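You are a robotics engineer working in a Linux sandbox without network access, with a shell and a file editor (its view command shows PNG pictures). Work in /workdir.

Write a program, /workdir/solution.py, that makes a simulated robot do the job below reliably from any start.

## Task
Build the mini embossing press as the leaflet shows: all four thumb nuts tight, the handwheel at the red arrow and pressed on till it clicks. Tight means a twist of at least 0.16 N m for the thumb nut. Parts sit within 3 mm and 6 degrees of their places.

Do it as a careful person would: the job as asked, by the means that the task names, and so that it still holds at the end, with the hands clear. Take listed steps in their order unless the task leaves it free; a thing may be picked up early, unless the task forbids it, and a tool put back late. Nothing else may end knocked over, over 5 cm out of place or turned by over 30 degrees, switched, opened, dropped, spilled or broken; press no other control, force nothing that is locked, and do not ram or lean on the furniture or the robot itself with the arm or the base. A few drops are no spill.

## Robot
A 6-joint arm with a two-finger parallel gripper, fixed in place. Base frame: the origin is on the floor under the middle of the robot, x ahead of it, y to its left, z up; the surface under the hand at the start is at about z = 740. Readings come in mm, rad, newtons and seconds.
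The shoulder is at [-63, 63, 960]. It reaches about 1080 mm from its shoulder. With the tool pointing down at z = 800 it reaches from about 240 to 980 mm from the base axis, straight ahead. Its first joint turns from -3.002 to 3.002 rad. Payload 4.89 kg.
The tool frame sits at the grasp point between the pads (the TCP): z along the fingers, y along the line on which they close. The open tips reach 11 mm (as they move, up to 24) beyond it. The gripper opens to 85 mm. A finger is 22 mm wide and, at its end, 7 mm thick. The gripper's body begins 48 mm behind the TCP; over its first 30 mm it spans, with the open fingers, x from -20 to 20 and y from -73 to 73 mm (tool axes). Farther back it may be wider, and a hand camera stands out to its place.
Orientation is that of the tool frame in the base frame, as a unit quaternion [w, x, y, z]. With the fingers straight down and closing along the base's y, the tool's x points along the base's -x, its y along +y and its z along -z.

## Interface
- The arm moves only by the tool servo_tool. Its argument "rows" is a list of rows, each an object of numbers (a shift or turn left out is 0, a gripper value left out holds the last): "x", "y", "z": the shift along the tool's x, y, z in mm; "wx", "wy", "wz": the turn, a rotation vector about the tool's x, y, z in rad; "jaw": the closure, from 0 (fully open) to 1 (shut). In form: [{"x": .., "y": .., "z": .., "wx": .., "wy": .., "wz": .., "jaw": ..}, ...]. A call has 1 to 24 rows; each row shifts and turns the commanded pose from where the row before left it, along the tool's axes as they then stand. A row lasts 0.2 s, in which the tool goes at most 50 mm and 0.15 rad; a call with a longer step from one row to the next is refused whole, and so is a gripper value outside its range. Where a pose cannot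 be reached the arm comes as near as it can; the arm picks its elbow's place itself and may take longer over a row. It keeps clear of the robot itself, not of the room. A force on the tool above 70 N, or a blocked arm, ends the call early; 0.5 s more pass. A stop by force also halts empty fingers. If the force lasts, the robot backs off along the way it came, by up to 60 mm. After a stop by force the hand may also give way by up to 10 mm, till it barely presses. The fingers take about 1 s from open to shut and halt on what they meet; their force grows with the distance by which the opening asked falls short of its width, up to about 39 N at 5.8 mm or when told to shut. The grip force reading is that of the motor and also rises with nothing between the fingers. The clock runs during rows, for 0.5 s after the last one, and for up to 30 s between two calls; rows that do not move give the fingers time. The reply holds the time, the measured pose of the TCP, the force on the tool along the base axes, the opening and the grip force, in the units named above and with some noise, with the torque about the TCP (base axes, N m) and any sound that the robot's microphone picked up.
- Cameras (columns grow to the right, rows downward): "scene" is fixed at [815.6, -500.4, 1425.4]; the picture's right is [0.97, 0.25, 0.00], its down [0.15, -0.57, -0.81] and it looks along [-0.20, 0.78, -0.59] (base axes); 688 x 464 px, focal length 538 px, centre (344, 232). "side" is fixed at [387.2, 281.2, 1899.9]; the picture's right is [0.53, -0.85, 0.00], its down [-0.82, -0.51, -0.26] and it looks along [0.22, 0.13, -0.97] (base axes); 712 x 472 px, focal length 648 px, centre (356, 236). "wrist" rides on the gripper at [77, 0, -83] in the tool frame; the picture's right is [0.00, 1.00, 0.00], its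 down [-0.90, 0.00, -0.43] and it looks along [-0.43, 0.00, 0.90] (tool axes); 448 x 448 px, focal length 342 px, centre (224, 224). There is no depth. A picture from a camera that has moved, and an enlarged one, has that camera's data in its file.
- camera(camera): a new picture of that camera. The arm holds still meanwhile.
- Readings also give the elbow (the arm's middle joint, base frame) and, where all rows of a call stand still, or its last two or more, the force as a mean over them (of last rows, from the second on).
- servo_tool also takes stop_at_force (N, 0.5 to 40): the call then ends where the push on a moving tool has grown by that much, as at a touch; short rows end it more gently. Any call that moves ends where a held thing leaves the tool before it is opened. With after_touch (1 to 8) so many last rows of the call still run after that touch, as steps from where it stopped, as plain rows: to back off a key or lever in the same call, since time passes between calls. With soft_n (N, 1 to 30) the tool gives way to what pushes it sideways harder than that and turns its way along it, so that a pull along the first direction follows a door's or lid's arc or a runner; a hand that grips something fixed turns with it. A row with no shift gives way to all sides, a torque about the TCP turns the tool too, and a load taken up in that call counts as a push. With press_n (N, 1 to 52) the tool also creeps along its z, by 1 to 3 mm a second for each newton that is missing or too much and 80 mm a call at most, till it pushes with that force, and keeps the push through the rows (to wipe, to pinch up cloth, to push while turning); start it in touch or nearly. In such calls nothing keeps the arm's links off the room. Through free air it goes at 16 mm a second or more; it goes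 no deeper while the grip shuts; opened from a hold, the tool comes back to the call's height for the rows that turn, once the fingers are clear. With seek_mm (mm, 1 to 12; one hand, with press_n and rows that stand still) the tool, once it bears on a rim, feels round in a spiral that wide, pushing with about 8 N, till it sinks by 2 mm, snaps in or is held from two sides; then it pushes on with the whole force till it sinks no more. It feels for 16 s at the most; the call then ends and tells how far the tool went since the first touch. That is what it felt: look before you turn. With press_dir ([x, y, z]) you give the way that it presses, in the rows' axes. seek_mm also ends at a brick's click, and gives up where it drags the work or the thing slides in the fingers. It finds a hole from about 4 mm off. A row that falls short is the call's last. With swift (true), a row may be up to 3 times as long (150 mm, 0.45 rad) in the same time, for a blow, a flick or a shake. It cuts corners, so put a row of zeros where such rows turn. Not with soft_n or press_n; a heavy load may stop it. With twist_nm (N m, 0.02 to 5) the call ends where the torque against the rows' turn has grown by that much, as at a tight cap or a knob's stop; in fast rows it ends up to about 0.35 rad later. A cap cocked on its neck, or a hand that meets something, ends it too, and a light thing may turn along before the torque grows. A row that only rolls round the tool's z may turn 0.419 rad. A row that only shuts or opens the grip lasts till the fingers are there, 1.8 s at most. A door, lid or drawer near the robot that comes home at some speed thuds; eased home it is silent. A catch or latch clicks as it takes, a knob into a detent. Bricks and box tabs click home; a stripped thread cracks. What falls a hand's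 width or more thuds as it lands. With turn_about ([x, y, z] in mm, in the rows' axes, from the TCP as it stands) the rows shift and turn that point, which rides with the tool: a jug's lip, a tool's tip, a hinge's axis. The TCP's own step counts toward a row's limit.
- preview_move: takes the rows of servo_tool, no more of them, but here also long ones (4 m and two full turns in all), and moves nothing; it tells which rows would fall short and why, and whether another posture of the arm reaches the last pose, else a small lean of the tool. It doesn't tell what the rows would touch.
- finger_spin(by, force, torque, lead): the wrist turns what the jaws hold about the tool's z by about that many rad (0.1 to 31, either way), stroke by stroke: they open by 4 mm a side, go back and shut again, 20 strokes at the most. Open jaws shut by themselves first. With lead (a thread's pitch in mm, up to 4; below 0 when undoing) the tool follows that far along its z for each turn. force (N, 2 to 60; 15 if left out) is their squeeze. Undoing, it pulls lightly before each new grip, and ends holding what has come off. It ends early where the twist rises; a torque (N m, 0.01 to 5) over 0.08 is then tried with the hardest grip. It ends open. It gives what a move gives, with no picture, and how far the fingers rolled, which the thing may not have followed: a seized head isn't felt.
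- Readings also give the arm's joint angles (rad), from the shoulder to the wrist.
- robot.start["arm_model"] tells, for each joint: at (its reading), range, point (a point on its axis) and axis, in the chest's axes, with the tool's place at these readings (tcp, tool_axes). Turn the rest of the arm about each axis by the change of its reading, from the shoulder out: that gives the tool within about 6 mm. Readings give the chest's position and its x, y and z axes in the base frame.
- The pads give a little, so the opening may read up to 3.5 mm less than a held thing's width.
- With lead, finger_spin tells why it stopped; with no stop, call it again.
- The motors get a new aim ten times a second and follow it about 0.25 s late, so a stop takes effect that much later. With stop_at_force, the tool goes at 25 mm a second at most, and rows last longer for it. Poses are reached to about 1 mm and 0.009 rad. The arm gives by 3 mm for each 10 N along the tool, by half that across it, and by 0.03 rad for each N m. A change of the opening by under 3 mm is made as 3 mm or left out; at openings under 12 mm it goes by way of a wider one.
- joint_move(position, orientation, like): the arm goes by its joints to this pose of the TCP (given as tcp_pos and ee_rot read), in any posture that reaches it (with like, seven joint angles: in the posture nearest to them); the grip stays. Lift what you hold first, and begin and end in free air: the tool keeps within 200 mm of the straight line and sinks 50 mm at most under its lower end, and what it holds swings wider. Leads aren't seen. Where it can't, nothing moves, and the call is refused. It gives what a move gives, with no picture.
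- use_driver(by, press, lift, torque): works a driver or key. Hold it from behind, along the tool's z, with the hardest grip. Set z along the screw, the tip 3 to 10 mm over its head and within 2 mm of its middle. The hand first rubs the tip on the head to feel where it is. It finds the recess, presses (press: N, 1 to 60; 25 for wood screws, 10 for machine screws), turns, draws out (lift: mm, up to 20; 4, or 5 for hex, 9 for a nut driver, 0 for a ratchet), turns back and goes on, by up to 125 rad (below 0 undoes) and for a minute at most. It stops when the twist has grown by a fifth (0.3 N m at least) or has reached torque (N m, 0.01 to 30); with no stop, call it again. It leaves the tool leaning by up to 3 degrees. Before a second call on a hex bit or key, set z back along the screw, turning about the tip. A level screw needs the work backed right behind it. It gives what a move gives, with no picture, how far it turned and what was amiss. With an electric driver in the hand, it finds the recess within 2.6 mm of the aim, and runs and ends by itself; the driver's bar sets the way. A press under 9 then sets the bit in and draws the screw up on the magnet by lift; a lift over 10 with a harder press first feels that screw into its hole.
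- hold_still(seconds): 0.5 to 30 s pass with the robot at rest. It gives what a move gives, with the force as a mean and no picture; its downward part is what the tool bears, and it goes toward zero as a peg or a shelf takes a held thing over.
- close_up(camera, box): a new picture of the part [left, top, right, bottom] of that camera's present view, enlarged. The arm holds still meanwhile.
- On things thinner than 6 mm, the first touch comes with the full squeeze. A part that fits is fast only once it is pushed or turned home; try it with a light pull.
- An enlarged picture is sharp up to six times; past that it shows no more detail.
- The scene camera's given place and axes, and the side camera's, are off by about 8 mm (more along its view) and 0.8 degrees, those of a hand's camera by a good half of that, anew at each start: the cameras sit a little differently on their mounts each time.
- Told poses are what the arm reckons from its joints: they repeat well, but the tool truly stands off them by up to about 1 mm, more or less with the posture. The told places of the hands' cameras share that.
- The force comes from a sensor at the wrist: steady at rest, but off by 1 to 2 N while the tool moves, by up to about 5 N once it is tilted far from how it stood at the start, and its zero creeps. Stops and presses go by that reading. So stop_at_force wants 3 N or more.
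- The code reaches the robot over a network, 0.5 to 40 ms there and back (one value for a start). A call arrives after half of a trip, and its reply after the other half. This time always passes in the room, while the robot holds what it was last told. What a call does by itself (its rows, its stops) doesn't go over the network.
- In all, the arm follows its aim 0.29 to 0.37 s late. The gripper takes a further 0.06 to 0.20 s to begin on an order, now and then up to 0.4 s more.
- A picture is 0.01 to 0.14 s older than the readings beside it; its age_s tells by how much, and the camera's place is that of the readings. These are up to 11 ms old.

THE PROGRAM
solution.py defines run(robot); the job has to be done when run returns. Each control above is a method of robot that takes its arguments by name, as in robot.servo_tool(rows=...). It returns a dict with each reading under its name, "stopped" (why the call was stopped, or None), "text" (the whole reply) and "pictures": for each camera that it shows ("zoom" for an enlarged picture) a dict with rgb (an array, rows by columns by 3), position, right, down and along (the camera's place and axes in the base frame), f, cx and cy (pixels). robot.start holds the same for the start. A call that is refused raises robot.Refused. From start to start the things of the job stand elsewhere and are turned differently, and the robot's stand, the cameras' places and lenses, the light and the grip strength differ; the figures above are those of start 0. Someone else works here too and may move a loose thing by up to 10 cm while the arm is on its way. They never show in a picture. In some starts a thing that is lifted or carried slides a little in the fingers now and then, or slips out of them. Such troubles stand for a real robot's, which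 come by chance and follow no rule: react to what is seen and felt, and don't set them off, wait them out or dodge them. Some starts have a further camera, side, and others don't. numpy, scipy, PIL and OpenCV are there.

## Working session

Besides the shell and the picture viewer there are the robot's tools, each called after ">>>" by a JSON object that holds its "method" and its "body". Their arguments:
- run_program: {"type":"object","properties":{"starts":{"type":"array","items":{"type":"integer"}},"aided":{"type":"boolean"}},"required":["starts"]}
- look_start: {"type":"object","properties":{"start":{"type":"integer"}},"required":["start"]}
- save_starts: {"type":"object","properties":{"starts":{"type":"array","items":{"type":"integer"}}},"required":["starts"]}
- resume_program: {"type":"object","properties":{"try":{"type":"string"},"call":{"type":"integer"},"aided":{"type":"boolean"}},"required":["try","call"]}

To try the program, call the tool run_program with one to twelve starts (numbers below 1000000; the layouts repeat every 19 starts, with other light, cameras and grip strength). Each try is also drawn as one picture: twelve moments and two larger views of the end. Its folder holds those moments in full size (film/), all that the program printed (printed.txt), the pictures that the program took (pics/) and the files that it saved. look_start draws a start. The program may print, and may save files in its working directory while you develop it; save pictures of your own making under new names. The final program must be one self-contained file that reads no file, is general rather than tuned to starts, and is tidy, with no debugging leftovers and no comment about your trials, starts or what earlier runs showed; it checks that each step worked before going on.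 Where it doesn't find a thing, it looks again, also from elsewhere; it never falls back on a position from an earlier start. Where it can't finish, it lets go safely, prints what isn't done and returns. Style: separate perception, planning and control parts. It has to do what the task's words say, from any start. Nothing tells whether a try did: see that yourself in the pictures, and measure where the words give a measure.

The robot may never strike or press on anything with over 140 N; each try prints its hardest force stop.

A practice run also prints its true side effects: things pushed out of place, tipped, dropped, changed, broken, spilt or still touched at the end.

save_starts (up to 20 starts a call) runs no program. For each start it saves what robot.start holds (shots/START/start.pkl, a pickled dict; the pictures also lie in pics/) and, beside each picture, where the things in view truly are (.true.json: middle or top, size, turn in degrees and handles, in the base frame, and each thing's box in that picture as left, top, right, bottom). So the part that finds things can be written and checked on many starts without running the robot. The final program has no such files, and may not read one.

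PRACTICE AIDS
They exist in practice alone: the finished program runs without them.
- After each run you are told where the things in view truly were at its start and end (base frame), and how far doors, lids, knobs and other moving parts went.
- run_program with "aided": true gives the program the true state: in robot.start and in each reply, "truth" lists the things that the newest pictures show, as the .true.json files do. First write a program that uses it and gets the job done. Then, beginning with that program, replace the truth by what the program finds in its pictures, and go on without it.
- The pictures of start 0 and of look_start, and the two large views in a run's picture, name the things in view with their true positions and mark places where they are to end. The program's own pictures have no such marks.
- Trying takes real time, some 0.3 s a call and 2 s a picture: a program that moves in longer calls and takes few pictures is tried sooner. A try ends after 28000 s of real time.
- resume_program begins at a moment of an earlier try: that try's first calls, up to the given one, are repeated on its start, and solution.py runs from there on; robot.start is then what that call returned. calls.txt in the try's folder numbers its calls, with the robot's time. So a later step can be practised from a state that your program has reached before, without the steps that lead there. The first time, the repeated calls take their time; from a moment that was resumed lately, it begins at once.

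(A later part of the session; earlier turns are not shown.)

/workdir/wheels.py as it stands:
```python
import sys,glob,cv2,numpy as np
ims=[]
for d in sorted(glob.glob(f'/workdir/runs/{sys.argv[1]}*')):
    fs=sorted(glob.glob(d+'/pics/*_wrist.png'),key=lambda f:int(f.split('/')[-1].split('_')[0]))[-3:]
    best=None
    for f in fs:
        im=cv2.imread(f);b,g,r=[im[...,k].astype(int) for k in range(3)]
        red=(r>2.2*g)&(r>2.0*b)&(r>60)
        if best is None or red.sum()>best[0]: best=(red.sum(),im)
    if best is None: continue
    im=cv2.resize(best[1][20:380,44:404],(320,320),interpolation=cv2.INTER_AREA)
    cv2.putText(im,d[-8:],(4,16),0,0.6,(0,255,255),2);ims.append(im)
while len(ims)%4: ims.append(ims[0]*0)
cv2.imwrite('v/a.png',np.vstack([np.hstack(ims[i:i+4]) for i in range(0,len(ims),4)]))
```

>>> {"method": "run_program", "body": {"starts": [193,194,195,196,197,198,199,200,201,202,203,204]}}

```text
start 193: the program ran to its end; ended at 1688 s after 613 calls; force stops 0; side effects: none; picture: runs/049_start193/film.png
truly, at the start (base frame, mm): press base middle [571.0, 442.0, 801.0], turned 27.0 degrees; foot bearing middle [397.0, 486.0, 765.0], turned 147.0 degrees; foot bearing middle [505.0, 594.0, 757.0], turned -130.0 degrees; double bearing middle [242.0, 370.0, 749.0], turned -118.0 degrees; double bearing middle [412.0, 670.0, 762.0], turned 125.0 degrees; bearing cap middle [323.0, 484.0, 757.0], turned -31.0 degrees; bearing cap middle [322.0, 636.0, 757.0], turned -151.0 degrees; long drive roller middle [620.0, 41.0, 763.0], turned 45.0 degrees; short idle roller middle [650.0, 92.0, 763.0], turned 45.0 degrees; feed table middle [736.0, 265.0, 779.0], turned -45.0 degrees; feed table middle [1001.0, 309.0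, 771.0], turned -119.0 degrees; handle plate middle [673.0, 173.0, 776.0], turned -45.0 degrees; thumb nut middle [158.0, 494.0, 755.0], turned 34.0 degrees; thumb nut middle [246.0, 560.0, 755.0], turned -159.0 degrees; thumb nut middle [277.0, 617.0, 755.0], turned -135.0 degrees; thumb nut middle [347.0, 695.0, 755.0], turned 82.0 degrees
truly, at the end (base frame, mm): press base middle [572.0, 441.0, 801.0], turned -43.0 degrees; foot bearing middle [620.0, 396.0, 773.0], turned 137.0 degrees; foot bearing middle [523.0, 486.0, 773.0], turned -43.0 degrees; double bearing middle [620.0, 396.0, 807.0], turned 137.0 degrees; double bearing middle [523.0, 486.0, 807.0], turned 137.0 degrees; bearing cap middle [620.0, 396.0, 833.0], turned 137.0 degrees; bearing cap middle [523.0, 486.0, 833.0], turned 137.0 degrees; long drive roller middle [582.0, 431.0, 789.0], turned -133.0 degrees; short idle roller middle [572.0, 440.0, 823.0], turned 47.0 degrees; feed table middle [541.0, 408.0, 787.0], turned 137.0 degrees; feed table middle [603.0, 474.0, 787.0], turned 137.0 degrees; handle plate middle [572.0, 442.0, 860.0], turned 137.0 degrees; thumb nut middle [601.0, 376.0, 856.0], turned -49.0 degrees; thumb nut middle [542.0, 506.0, 856.0], turned -93.0 degrees; thumb nut middle [638.0, 415.0, 856.0], turned -71.0 degrees; thumb nut middle [505.0, 466.0, 856.0], turned -95.0 degrees
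The press is built.

start 194: the program ran to its end; ended at 1775 s after 675 calls; force stops 0; side effects: none; picture: runs/049_start194/film.png
truly, at the start (base frame, mm): press base middle [499.0, 425.0, 801.0], turned -44.0 degrees; foot bearing middle [261.0, 436.0, 765.0], turned -107.0 degrees; foot bearing middle [414.0, 589.0, 765.0], turned 14.0 degrees; double bearing middle [246.0, 556.0, 765.0], turned -93.0 degrees; double bearing middle [469.0, 673.0, 757.0], turned 138.0 degrees; bearing cap middle [159.0, 483.0, 756.0], turned 115.0 degrees; bearing cap middle [303.0, 646.0, 757.0], turned -43.0 degrees; long drive roller middle [572.0, 71.0, 763.0], turned 44.0 degrees; short idle roller middle [602.0, 121.0, 763.0], turned 44.0 degrees; feed table middle [665.0, 328.0, 779.0], turned 101.0 degrees; feed table middle [965.0, 316.0, 771.0], turned 83.0 degrees; handle plate middle [628.0, 201.0, 776.0], turned -46.0 degrees; thumb nut middle [127.0, 528.0, 755.0], turned 161.0 degrees; thumb nut middle [192.0, 613.0, 755.0], turned -133.0 degrees; thumb nut middle [236.0, 660.0, 755.0], turned -133.0 degrees; thumb nut middle [300.0, 724.0, 755.0], turned -159.0 degrees
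truly, at the end (base frame, mm): press base middle [497.0, 436.0, 801.0], turned -44.0 degrees; foot bearing middle [545.0, 390.0, 773.0], turned -44.0 degrees; foot bearing middle [450.0, 482.0, 773.0], turned 136.0 degrees; double bearing middle [450.0, 483.0, 807.0], turned -44.0 degrees; double bearing middle [545.0, 390.0, 807.0], turned 136.0 degrees; bearing cap middle [450.0, 483.0, 833.0], turned -44.0 degrees; bearing cap middle [545.0, 390.0, 833.0], turned 135.0 degrees; long drive roller middle [507.0, 427.0, 789.0], turned -134.0 degrees; short idle roller middle [498.0, 435.0, 823.0], turned 46.0 degrees; feed table middle [466.0, 404.0, 787.0], turned -44.0 degrees; feed table middle [529.0, 468.0, 787.0], turned -44.0 degrees; handle plate middle [497.0, 437.0, 860.0], turned 136.0 degrees; thumb nut middle [526.0, 371.0, 856.0], turned 40.0 degrees; thumb nut middle [469.0, 501.0, 856.0], turned 176.0 degrees; thumb nut middle [564.0, 409.0, 856.0], turned -81.0 degrees; thumb nut middle [431.0, 462.0, 856.0], turned -104.0 degrees
Setback: the part slipped out of the fingers.
Setback: the part slipped out of the fingers.
Setback: the thumb nut is not where it was.
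Setback: the thumb nut is not where it was.
Setback: the thumb nut is not where it was.
The press is built.

start 195: the program ran to its end; ended at 1803 s after 669 calls; force stops 0; side effects: none; picture: runs/049_start195/film.png
truly, at the start (base frame, mm): press base middle [561.0, 458.0, 801.0], turned 12.0 degrees; foot bearing middle [395.0, 599.0, 765.0], turned -140.0 degrees; foot bearing middle [477.0, 626.0, 765.0], turned -62.0 degrees; double bearing middle [264.0, 503.0, 765.0], turned -67.0 degrees; double bearing middle [417.0, 732.0, 749.0], turned -123.0 degrees; bearing cap middle [167.0, 525.0, 749.0], turned -144.0 degrees; bearing cap middle [344.0, 672.0, 757.0], turned -45.0 degrees; long drive roller middle [617.0, 110.0, 763.0], turned 46.0 degrees; short idle roller middle [645.0, 162.0, 763.0], turned 46.0 degrees; feed table middle [749.0, 323.0, 779.0], turned 48.0 degrees; feed table middle [911.0, 333.0, 771.0], turned -141.0 degrees; handle plate middle [667.0, 243.0, 776.0], turned -44.0 degrees; thumb nut middle [187.0, 597.0, 755.0], turned -135.0 degrees; thumb nut middle [202.0, 648.0, 755.0], turned 166.0 degrees; thumb nut middle [277.0, 687.0, 755.0], turned -135.0 degrees; thumb nut middle [327.0, 764.0, 755.0], turned 19.0 degrees
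truly, at the end (base frame, mm): press base middle [560.0, 458.0, 801.0], turned -117.0 degrees; foot bearing middle [591.0, 518.0, 773.0], turned -117.0 degrees; foot bearing middle [531.0, 400.0, 773.0], turned -117.0 degrees; double bearing middle [590.0, 518.0, 807.0], turned -117.0 degrees; double bearing middle [530.0, 400.0, 807.0], turned 63.0 degrees; bearing cap middle [531.0, 400.0, 833.0], turned -118.0 degrees; bearing cap middle [591.0, 518.0, 833.0], turned -117.0 degrees; long drive roller middle [554.0, 446.0, 789.0], turned 153.0 degrees; short idle roller middle [561.0, 459.0, 823.0], turned 153.0 degrees; feed table middle [521.0, 479.0, 787.0], turned 63.0 degrees; feed table middle [600.0, 438.0, 787.0], turned 63.0 degrees; handle plate middle [561.0, 459.0, 860.0], turned -117.0 degrees; thumb nut middle [615.0, 505.0, 856.0], turned -50.0 degrees; thumb nut middle [554.0, 387.0, 856.0], turned -108.0 degrees; thumb nut middle [567.0, 529.0, 856.0], turned -65.0 degrees; thumb nut middle [506.0, 412.0, 856.0], turned 86.0 degrees
Setback: the part slipped out of the fingers.
The press is built.

start 196: the program ran to its end; ended at 1661 s after 617 calls; force stops 0; side effects: none; picture: runs/049_start196/film.png
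truly, at the start (base frame, mm): press base middle [714.0, 414.0, 801.0], turned -52.0 degrees; foot bearing middle [475.0, 399.0, 765.0], turned -94.0 degrees; foot bearing middle [568.0, 503.0, 765.0], turned 21.0 degrees; double bearing middle [416.0, 483.0, 765.0], turned 21.0 degrees; double bearing middle [522.0, 629.0, 762.0], turned -40.0 degrees; bearing cap middle [381.0, 313.0, 749.0], turned -63.0 degrees; bearing cap middle [497.0, 697.0, 749.0], turned 150.0 degrees; long drive roller middle [716.0, 39.0, 763.0], turned 41.0 degrees; short idle roller middle [749.0, 88.0, 763.0], turned 41.0 degrees; feed table middle [849.0, 253.0, 779.0], turned -49.0 degrees; feed table middle [1051.0, 193.0, 771.0], turned -157.0 degrees; handle plate middle [779.0, 166.0, 776.0], turned -49.0 degrees; thumb nut middle [288.0, 469.0, 755.0], turned -23.0 degrees; thumb nut middle [338.0, 536.0, 755.0], turned -135.0 degrees; thumb nut middle [383.0, 581.0, 755.0], turned -135.0 degrees; thumb nut middle [428.0, 627.0, 755.0], turned -135.0 degrees
truly, at the end (base frame, mm): press base middle [715.0, 413.0, 801.0], turned -122.0 degrees; foot bearing middle [750.0, 470.0, 773.0], turned -122.0 degrees; foot bearing middle [679.0, 358.0, 773.0], turned -122.0 degrees; double bearing middle [750.0, 470.0, 807.0], turned 58.0 degrees; double bearing middle [679.0, 358.0, 807.0], turned -122.0 degrees; bearing cap middle [750.0, 470.0, 833.0], turned 58.0 degrees; bearing cap middle [680.0, 358.0, 833.0], turned 58.0 degrees; long drive roller middle [707.0, 402.0, 789.0], turned 148.0 degrees; short idle roller middle [715.0, 414.0, 823.0], turned 148.0 degrees; feed table middle [752.0, 389.0, 787.0], turned -122.0 degrees; feed table middle [676.0, 438.0, 787.0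], turned -122.0 degrees; handle plate middle [715.0, 413.0, 860.0], turned -122.0 degrees; thumb nut middle [702.0, 343.0, 856.0], turned -1.0 degrees; thumb nut middle [727.0, 484.0, 856.0], turned -89.0 degrees; thumb nut middle [772.0, 455.0, 856.0], turned -122.0 degrees; thumb nut middle [657.0, 372.0, 856.0], turned -118.0 degrees
The press is built.

start 197: the program ran to its end; ended at 1708 s after 598 calls; force stops 0; side effects: none; picture: runs/049_start197/film.png
truly, at the start (base frame, mm): press base middle [759.0, 468.0, 801.0], turned 46.0 degrees; foot bearing middle [462.0, 436.0, 765.0], turned 31.0 degrees; foot bearing middle [623.0, 632.0, 757.0], turned -154.0 degrees; double bearing middle [466.0, 527.0, 765.0], turned 54.0 degrees; double bearing middle [518.0, 602.0, 765.0], turned 135.0 degrees; bearing cap middle [370.0, 403.0, 755.0], turned -36.0 degrees; bearing cap middle [571.0, 567.0, 757.0], turned -22.0 degrees; long drive roller middle [744.0, 82.0, 763.0], turned 47.0 degrees; short idle roller middle [771.0, 134.0, 763.0], turned 47.0 degrees; feed table middle [853.0, 310.0, 779.0], turned -43.0 degrees; feed table middle [995.0, 271.0, 775.0], turned 87.0 degrees; handle plate middle [792.0, 216.0, 776.0], turned -43.0 degrees; thumb nut middle [293.0, 561.0, 755.0], turned -135.0 degrees; thumb nut middle [338.0, 607.0, 755.0], turned -135.0 degrees; thumb nut middle [383.0, 652.0, 755.0], turned -135.0 degrees; thumb nut middle [495.0, 748.0, 747.0], turned 108.0 degrees
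truly, at the end (base frame, mm): press base middle [723.0, 469.0, 801.0], turned -154.0 degrees; foot bearing middle [783.0, 498.0, 773.0], turned -154.0 degrees; foot bearing middle [663.0, 440.0, 773.0], turned 25.0 degrees; double bearing middle [783.0, 498.0, 807.0], turned 26.0 degrees; double bearing middle [664.0, 441.0, 807.0], turned 26.0 degrees; bearing cap middle [663.0, 440.0, 833.0], turned -154.0 degrees; bearing cap middle [782.0, 497.0, 833.0], turned -154.0 degrees; long drive roller middle [711.0, 463.0, 789.0], turned 116.0 degrees; short idle roller middle [723.0, 469.0, 823.0], turned 115.0 degrees; feed table middle [742.0, 428.0, 787.0], turned -155.0 degrees; feed table middle [704.0, 509.0, 787.0], turned 26.0 degrees; handle plate middle [723.0, 469.0, 860.0], turned -154.0 degrees; thumb nut middle [675.0, 416.0, 856.0], turned 118.0 degrees; thumb nut middle [794.0, 473.0, 856.0], turned 5.0 degrees; thumb nut middle [770.0, 522.0, 856.0], turned 65.0 degrees; thumb nut middle [651.0, 465.0, 856.0], turned -71.0 degrees
Setback: the double bearing is not where it was.
The press is built.

start 198: the program ran to its end; ended at 1933 s after 723 calls; force stops 0; side effects: none; picture: runs/049_start198/film.png
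truly, at the start (base frame, mm): press base middle [661.0, 443.0, 801.0], turned -16.0 degrees; foot bearing middle [375.0, 425.0, 765.0], turned 159.0 degrees; foot bearing middle [503.0, 613.0, 765.0], turned 133.0 degrees; double bearing middle [405.0, 507.0, 765.0], turned 23.0 degrees; double bearing middle [611.0, 625.0, 761.0], turned 160.0 degrees; bearing cap middle [317.0, 469.0, 756.0], turned 81.0 degrees; bearing cap middle [483.0, 739.0, 753.0], turned 80.0 degrees; long drive roller middle [723.0, 69.0, 763.0], turned 44.0 degrees; short idle roller middle [753.0, 119.0, 763.0], turned 44.0 degrees; feed table middle [862.0, 281.0, 779.0], turned -143.0 degrees; feed table middle [1024.0, 300.0, 771.0], turned 115.0 degrees; handle plate middle [779.0, 199.0, 776.0], turned -46.0 degrees; thumb nut middle [248.0, 544.0, 755.0], turned -103.0 degrees; thumb nut middle [338.0, 607.0, 755.0], turned -135.0 degrees; thumb nut middle [382.0, 627.0, 755.0], turned -144.0 degrees; thumb nut middle [434.0, 653.0, 755.0], turned -163.0 degrees
truly, at the end (base frame, mm): press base middle [662.0, 444.0, 801.0], turned -125.0 degrees; foot bearing middle [700.0, 498.0, 773.0], turned -125.0 degrees; foot bearing middle [623.0, 390.0, 773.0], turned -126.0 degrees; double bearing middle [701.0, 498.0, 807.0], turned 55.0 degrees; double bearing middle [624.0, 390.0, 807.0], turned -125.0 degrees; bearing cap middle [701.0, 497.0, 833.0], turned -125.0 degrees; bearing cap middle [624.0, 390.0, 833.0], turned -125.0 degrees; long drive roller middle [654.0, 433.0, 789.0], turned 145.0 degrees; short idle roller middle [663.0, 444.0, 823.0], turned 144.0 degrees; feed table middle [699.0, 418.0, 787.0], turned 55.0 degrees; feed table middle [625.0, 470.0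, 787.0], turned -125.0 degrees; handle plate middle [662.0, 444.0, 860.0], turned -125.0 degrees; thumb nut middle [646.0, 374.0, 856.0], turned -2.0 degrees; thumb nut middle [722.0, 482.0, 856.0], turned 33.0 degrees; thumb nut middle [602.0, 406.0, 856.0], turned 56.0 degrees; thumb nut middle [678.0, 513.0, 856.0], turned 18.0 degrees
Setback: the foot bearing is not where it was.
Setback: the part slipped out of the fingers.
Setback: the part slipped out of the fingers.
Setback: the part slipped out of the fingers.
Setback: the part slipped out of the fingers.
The press is built.

start 199: the program ran to its end; ended at 1647 s after 590 calls; force stops 0; side effects: none; picture: runs/049_start199/film.png
truly, at the start (base frame, mm): press base middle [762.0, 565.0, 801.0], turned -40.0 degrees; foot bearing middle [433.0, 534.0, 765.0], turned -34.0 degrees; foot bearing middle [642.0, 735.0, 757.0], turned 55.0 degrees; double bearing middle [431.0, 604.0, 765.0], turned -45.0 degrees; double bearing middle [556.0, 864.0, 757.0], turned 8.0 degrees; bearing cap middle [401.0, 653.0, 757.0], turned 98.0 degrees; bearing cap middle [485.0, 742.0, 757.0], turned -45.0 degrees; long drive roller middle [750.0, 190.0, 763.0], turned 45.0 degrees; short idle roller middle [780.0, 241.0, 763.0], turned 45.0 degrees; feed table middle [869.0, 413.0, 779.0], turned -45.0 degrees; feed table middle [1033.0, 320.0, 777.0], turned -157.0 degrees; handle plate middle [805.0, 321.0, 776.0], turned -45.0 degrees; thumb nut middle [273.0, 642.0, 749.0], turned -174.0 degrees; thumb nut middle [373.0, 713.0, 755.0], turned -135.0 degrees; thumb nut middle [420.0, 745.0, 755.0], turned 163.0 degrees; thumb nut middle [464.0, 803.0, 755.0], turned -135.0 degrees
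truly, at the end (base frame, mm): press base middle [680.0, 518.0, 801.0], turned -120.0 degrees; foot bearing middle [712.0, 577.0, 773.0], turned -120.0 degrees; foot bearing middle [646.0, 461.0, 773.0], turned -120.0 degrees; double bearing middle [646.0, 462.0, 807.0], turned -120.0 degrees; double bearing middle [712.0, 577.0, 807.0], turned -120.0 degrees; bearing cap middle [646.0, 461.0, 833.0], turned 60.0 degrees; bearing cap middle [712.0, 576.0, 833.0], turned -119.0 degrees; long drive roller middle [672.0, 507.0, 789.0], turned 150.0 degrees; short idle roller middle [679.0, 519.0, 823.0], turned 150.0 degrees; feed table middle [641.0, 540.0, 787.0], turned -119.0 degrees; feed table middle [719.0, 496.0, 787.0], turned -120.0 degrees; handle plate middle [680.0, 518.0, 860.0], turned -120.0 degrees; thumb nut middle [670.0, 448.0, 856.0], turned -156.0 degrees; thumb nut middle [736.0, 562.0, 856.0], turned -116.0 degrees; thumb nut middle [689.0, 589.0, 856.0], turned -176.0 degrees; thumb nut middle [623.0, 475.0, 856.0], turned -117.0 degrees
Setback: the foot bearing is not where it was.
The press is built.

start 200: the program ran to its end; ended at 1620 s after 569 calls; force stops 0; side effects: none; picture: runs/049_start200/film.png
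truly, at the start (base frame, mm): press base middle [631.0, 412.0, 801.0], turned -130.0 degrees; foot bearing middle [339.0, 363.0, 763.0], turned 83.0 degrees; foot bearing middle [527.0, 524.0, 765.0], turned 50.0 degrees; double bearing middle [357.0, 518.0, 765.0], turned -13.0 degrees; double bearing middle [476.0, 676.0, 762.0], turned -59.0 degrees; bearing cap middle [394.0, 425.0, 757.0], turned 101.0 degrees; bearing cap middle [534.0, 632.0, 749.0], turned -179.0 degrees; long drive roller middle [667.0, 54.0, 763.0], turned 41.0 degrees; short idle roller middle [700.0, 103.0, 763.0], turned 41.0 degrees; feed table middle [799.0, 269.0, 779.0], turned -49.0 degrees; feed table middle [944.0, 310.0, 771.0], turned -51.0 degrees; handle plate middle [729.0, 181.0, 776.0], turned -49.0 degrees; thumb nut middle [200.0, 508.0, 751.0], turned -44.0 degrees; thumb nut middle [292.0, 579.0, 755.0], turned -134.0 degrees; thumb nut middle [329.0, 609.0, 755.0], turned -47.0 degrees; thumb nut middle [386.0, 647.0, 755.0], turned 26.0 degrees
truly, at the end (base frame, mm): press base middle [631.0, 412.0, 801.0], turned -130.0 degrees; foot bearing middle [674.0, 463.0, 773.0], turned 50.0 degrees; foot bearing middle [589.0, 361.0, 773.0], turned 50.0 degrees; double bearing middle [674.0, 463.0, 807.0], turned -130.0 degrees; double bearing middle [590.0, 361.0, 807.0], turned -130.0 degrees; bearing cap middle [674.0, 462.0, 833.0], turned 50.0 degrees; bearing cap middle [589.0, 362.0, 833.0], turned -130.0 degrees; long drive roller middle [623.0, 401.0, 789.0], turned 140.0 degrees; short idle roller middle [632.0, 412.0, 823.0], turned 140.0 degrees; feed table middle [597.0, 441.0, 787.0], turned -130.0 degrees; feed table middle [666.0, 384.0, 787.0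], turned -130.0 degrees; handle plate middle [632.0, 412.0, 860.0], turned -130.0 degrees; thumb nut middle [610.0, 344.0, 856.0], turned -36.0 degrees; thumb nut middle [694.0, 445.0, 856.0], turned 166.0 degrees; thumb nut middle [568.0, 379.0, 856.0], turned -70.0 degrees; thumb nut middle [653.0, 480.0, 856.0], turned -76.0 degrees
Setback: the double bearing is not where it was.
The press is built.

start 201: the program ran to its end; ended at 1654 s after 599 calls; force stops 0; side effects: none; picture: runs/049_start201/film.png
truly, at the start (base frame, mm): press base middle [764.0, 472.0, 801.0], turned -130.0 degrees; foot bearing middle [420.0, 439.0, 765.0], turned 7.0 degrees; foot bearing middle [596.0, 611.0, 765.0], turned -132.0 degrees; double bearing middle [425.0, 529.0, 765.0], turned -44.0 degrees; double bearing middle [549.0, 736.0, 762.0], turned 111.0 degrees; bearing cap middle [508.0, 632.0, 757.0], turned -144.0 degrees; bearing cap middle [654.0, 695.0, 749.0], turned 57.0 degrees; long drive roller middle [774.0, 116.0, 763.0], turned 45.0 degrees; short idle roller middle [803.0, 167.0, 763.0], turned 45.0 degrees; feed table middle [891.0, 340.0, 779.0], turned -45.0 degrees; feed table middle [1011.0, 246.0, 779.0], turned 120.0 degrees; handle plate middle [827.0, 248.0, 776.0], turned -45.0 degrees; thumb nut middle [320.0, 631.0, 755.0], turned 44.0 degrees; thumb nut middle [389.0, 634.0, 755.0], turned 137.0 degrees; thumb nut middle [410.0, 683.0, 755.0], turned -134.0 degrees; thumb nut middle [527.0, 792.0, 747.0], turned -55.0 degrees
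truly, at the end (base frame, mm): press base middle [727.0, 462.0, 801.0], turned -131.0 degrees; foot bearing middle [771.0, 512.0, 773.0], turned 49.0 degrees; foot bearing middle [685.0, 412.0, 773.0], turned -131.0 degrees; double bearing middle [770.0, 512.0, 807.0], turned -131.0 degrees; double bearing middle [685.0, 412.0, 807.0], turned -131.0 degrees; bearing cap middle [684.0, 411.0, 833.0], turned -130.0 degrees; bearing cap middle [770.0, 512.0, 833.0], turned 50.0 degrees; long drive roller middle [719.0, 451.0, 789.0], turned 139.0 degrees; short idle roller middle [727.0, 462.0, 823.0], turned 140.0 degrees; feed table middle [693.0, 491.0, 787.0], turned -131.0 degrees; feed table middle [761.0, 432.0, 787.0], turned 49.0 degrees; handle plate middle [727.0, 462.0, 860.0], turned -131.0 degrees; thumb nut middle [704.0, 394.0, 856.0], turned 55.0 degrees; thumb nut middle [750.0, 529.0, 856.0], turned -130.0 degrees; thumb nut middle [664.0, 429.0, 856.0], turned -74.0 degrees; thumb nut middle [791.0, 494.0, 856.0], turned 113.0 degrees
The press is built.

start 202: the program ran to its end; ended at 1571 s after 561 calls; force stops 0; side effects: none; picture: runs/049_start202/film.png
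truly, at the start (base frame, mm): press base middle [607.0, 500.0, 801.0], turned 71.0 degrees; foot bearing middle [270.0, 450.0, 765.0], turned -120.0 degrees; foot bearing middle [426.0, 586.0, 765.0], turned -45.0 degrees; double bearing middle [216.0, 514.0, 765.0], turned -2.0 degrees; double bearing middle [515.0, 663.0, 757.0], turned -18.0 degrees; bearing cap middle [348.0, 510.0, 757.0], turned -48.0 degrees; bearing cap middle [375.0, 776.0, 754.0], turned -84.0 degrees; long drive roller middle [624.0, 124.0, 763.0], turned 45.0 degrees; short idle roller middle [654.0, 175.0, 763.0], turned 45.0 degrees; feed table middle [731.0, 369.0, 779.0], turned -101.0 degrees; feed table middle [901.0, 309.0, 771.0], turned -31.0 degrees; handle plate middle [678.0, 255.0, 776.0], turned -45.0 degrees; thumb nut middle [185.0, 597.0, 755.0], turned -135.0 degrees; thumb nut middle [226.0, 622.0, 755.0], turned 83.0 degrees; thumb nut middle [293.0, 696.0, 755.0], turned 56.0 degrees; thumb nut middle [321.0, 732.0, 755.0], turned -135.0 degrees
truly, at the end (base frame, mm): press base middle [607.0, 498.0, 801.0], turned -159.0 degrees; foot bearing middle [669.0, 522.0, 773.0], turned 21.0 degrees; foot bearing middle [545.0, 475.0, 773.0], turned 20.0 degrees; double bearing middle [545.0, 475.0, 807.0], turned 20.0 degrees; double bearing middle [669.0, 521.0, 807.0], turned -159.0 degrees; bearing cap middle [668.0, 521.0, 833.0], turned -159.0 degrees; bearing cap middle [544.0, 475.0, 833.0], turned -159.0 degrees; long drive roller middle [594.0, 494.0, 789.0], turned 110.0 degrees; short idle roller middle [607.0, 498.0, 823.0], turned 110.0 degrees; feed table middle [622.0, 456.0, 787.0], turned -160.0 degrees; feed table middle [591.0, 540.0, 787.0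], turned 21.0 degrees; handle plate middle [607.0, 498.0, 860.0], turned -160.0 degrees; thumb nut middle [678.0, 496.0, 856.0], turned 43.0 degrees; thumb nut middle [554.0, 450.0, 856.0], turned 133.0 degrees; thumb nut middle [659.0, 547.0, 856.0], turned 104.0 degrees; thumb nut middle [535.0, 500.0, 856.0], turned -9.0 degrees
The press is built.

start 203: the program ran to its end; ended at 1686 s after 624 calls; force stops 0; side effects: none; picture: runs/049_start203/film.png
truly, at the start (base frame, mm): press base middle [746.0, 488.0, 801.0], turned 163.0 degrees; foot bearing middle [455.0, 509.0, 765.0], turned -150.0 degrees; foot bearing middle [567.0, 619.0, 765.0], turned -108.0 degrees; double bearing middle [409.0, 430.0, 762.0], turned -98.0 degrees; double bearing middle [659.0, 689.0, 757.0], turned 160.0 degrees; bearing cap middle [389.0, 576.0, 757.0], turned -45.0 degrees; bearing cap middle [509.0, 680.0, 757.0], turned 117.0 degrees; long drive roller middle [774.0, 116.0, 763.0], turned 45.0 degrees; short idle roller middle [803.0, 167.0, 763.0], turned 45.0 degrees; feed table middle [891.0, 339.0, 779.0], turned -45.0 degrees; feed table middle [1067.0, 343.0, 771.0], turned -65.0 degrees; handle plate middle [827.0, 247.0, 776.0], turned -45.0 degrees; thumb nut middle [354.0, 596.0, 755.0], turned -21.0 degrees; thumb nut middle [373.0, 668.0, 755.0], turned 131.0 degrees; thumb nut middle [399.0, 730.0, 752.0], turned -127.0 degrees; thumb nut middle [464.0, 733.0, 755.0], turned -135.0 degrees
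truly, at the end (base frame, mm): press base middle [722.0, 476.0, 801.0], turned -147.0 degrees; foot bearing middle [778.0, 512.0, 773.0], turned -147.0 degrees; foot bearing middle [666.0, 440.0, 773.0], turned -148.0 degrees; double bearing middle [667.0, 440.0, 807.0], turned -148.0 degrees; double bearing middle [778.0, 512.0, 807.0], turned -147.0 degrees; bearing cap middle [666.0, 441.0, 833.0], turned -148.0 degrees; bearing cap middle [778.0, 512.0, 833.0], turned 32.0 degrees; long drive roller middle [711.0, 469.0, 789.0], turned 122.0 degrees; short idle roller middle [723.0, 477.0, 823.0], turned 122.0 degrees; feed table middle [698.0, 514.0, 787.0], turned -148.0 degrees; feed table middle [747.0, 438.0, 787.0], turned -148.0 degrees; handle plate middle [722.0, 476.0, 860.0], turned -148.0 degrees; thumb nut middle [792.0, 489.0, 856.0], turned 43.0 degrees; thumb nut middle [652.0, 463.0, 856.0], turned 154.0 degrees; thumb nut middle [763.0, 535.0, 856.0], turned -125.0 degrees; thumb nut middle [681.0, 418.0, 856.0], turned -116.0 degrees
Setback: the part slipped out of the fingers.
Setback: the fingers met something on the way to the thumb nut.
The press is built.

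start 204: the program ran to its end; ended at 1782 s after 655 calls; force stops 0; side effects: none; picture: runs/049_start204/film.png
truly, at the start (base frame, mm): press base middle [613.0, 419.0, 801.0], turned -14.0 degrees; foot bearing middle [383.0, 521.0, 765.0], turned 133.0 degrees; foot bearing middle [429.0, 516.0, 765.0], turned -45.0 degrees; double bearing middle [145.0, 469.0, 749.0], turned 36.0 degrees; double bearing middle [390.0, 728.0, 757.0], turned 57.0 degrees; bearing cap middle [337.0, 400.0, 757.0], turned 115.0 degrees; bearing cap middle [450.0, 638.0, 749.0], turned 65.0 degrees; long drive roller middle [632.0, 45.0, 763.0], turned 45.0 degrees; short idle roller middle [662.0, 96.0, 763.0], turned 45.0 degrees; feed table middle [750.0, 269.0, 779.0], turned -45.0 degrees; feed table middle [984.0, 299.0, 771.0], turned -64.0 degrees; handle plate middle [686.0, 177.0, 776.0], turned -45.0 degrees; thumb nut middle [199.0, 523.0, 755.0], turned 90.0 degrees; thumb nut middle [232.0, 571.0, 755.0], turned -135.0 degrees; thumb nut middle [296.0, 600.0, 755.0], turned 91.0 degrees; thumb nut middle [322.0, 662.0, 755.0], turned -135.0 degrees
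truly, at the end (base frame, mm): press base middle [613.0, 418.0, 801.0], turned -125.0 degrees; foot bearing middle [576.0, 364.0, 773.0], turned 55.0 degrees; foot bearing middle [651.0, 474.0, 773.0], turned -125.0 degrees; double bearing middle [651.0, 473.0, 807.0], turned -125.0 degrees; double bearing middle [576.0, 364.0, 807.0], turned 56.0 degrees; bearing cap middle [651.0, 473.0, 833.0], turned 55.0 degrees; bearing cap middle [576.0, 365.0, 833.0], turned -125.0 degrees; long drive roller middle [606.0, 407.0, 789.0], turned 145.0 degrees; short idle roller middle [613.0, 419.0, 823.0], turned -35.0 degrees; feed table middle [576.0, 443.0, 787.0], turned 55.0 degrees; feed table middle [650.0, 393.0, 787.0], turned 56.0 degrees; handle plate middle [614.0, 419.0, 860.0], turned 56.0 degrees; thumb nut middle [598.0, 349.0, 856.0], turned -176.0 degrees; thumb nut middle [673.0, 457.0, 856.0], turned -103.0 degrees; thumb nut middle [628.0, 488.0, 856.0], turned 154.0 degrees; thumb nut middle [554.0, 379.0, 856.0], turned -124.0 degrees
Setback: the feed table is not where it was.
The press is built.
```

```bash
cd /workdir; python wheels.py 049
```

```text
(no output)
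```

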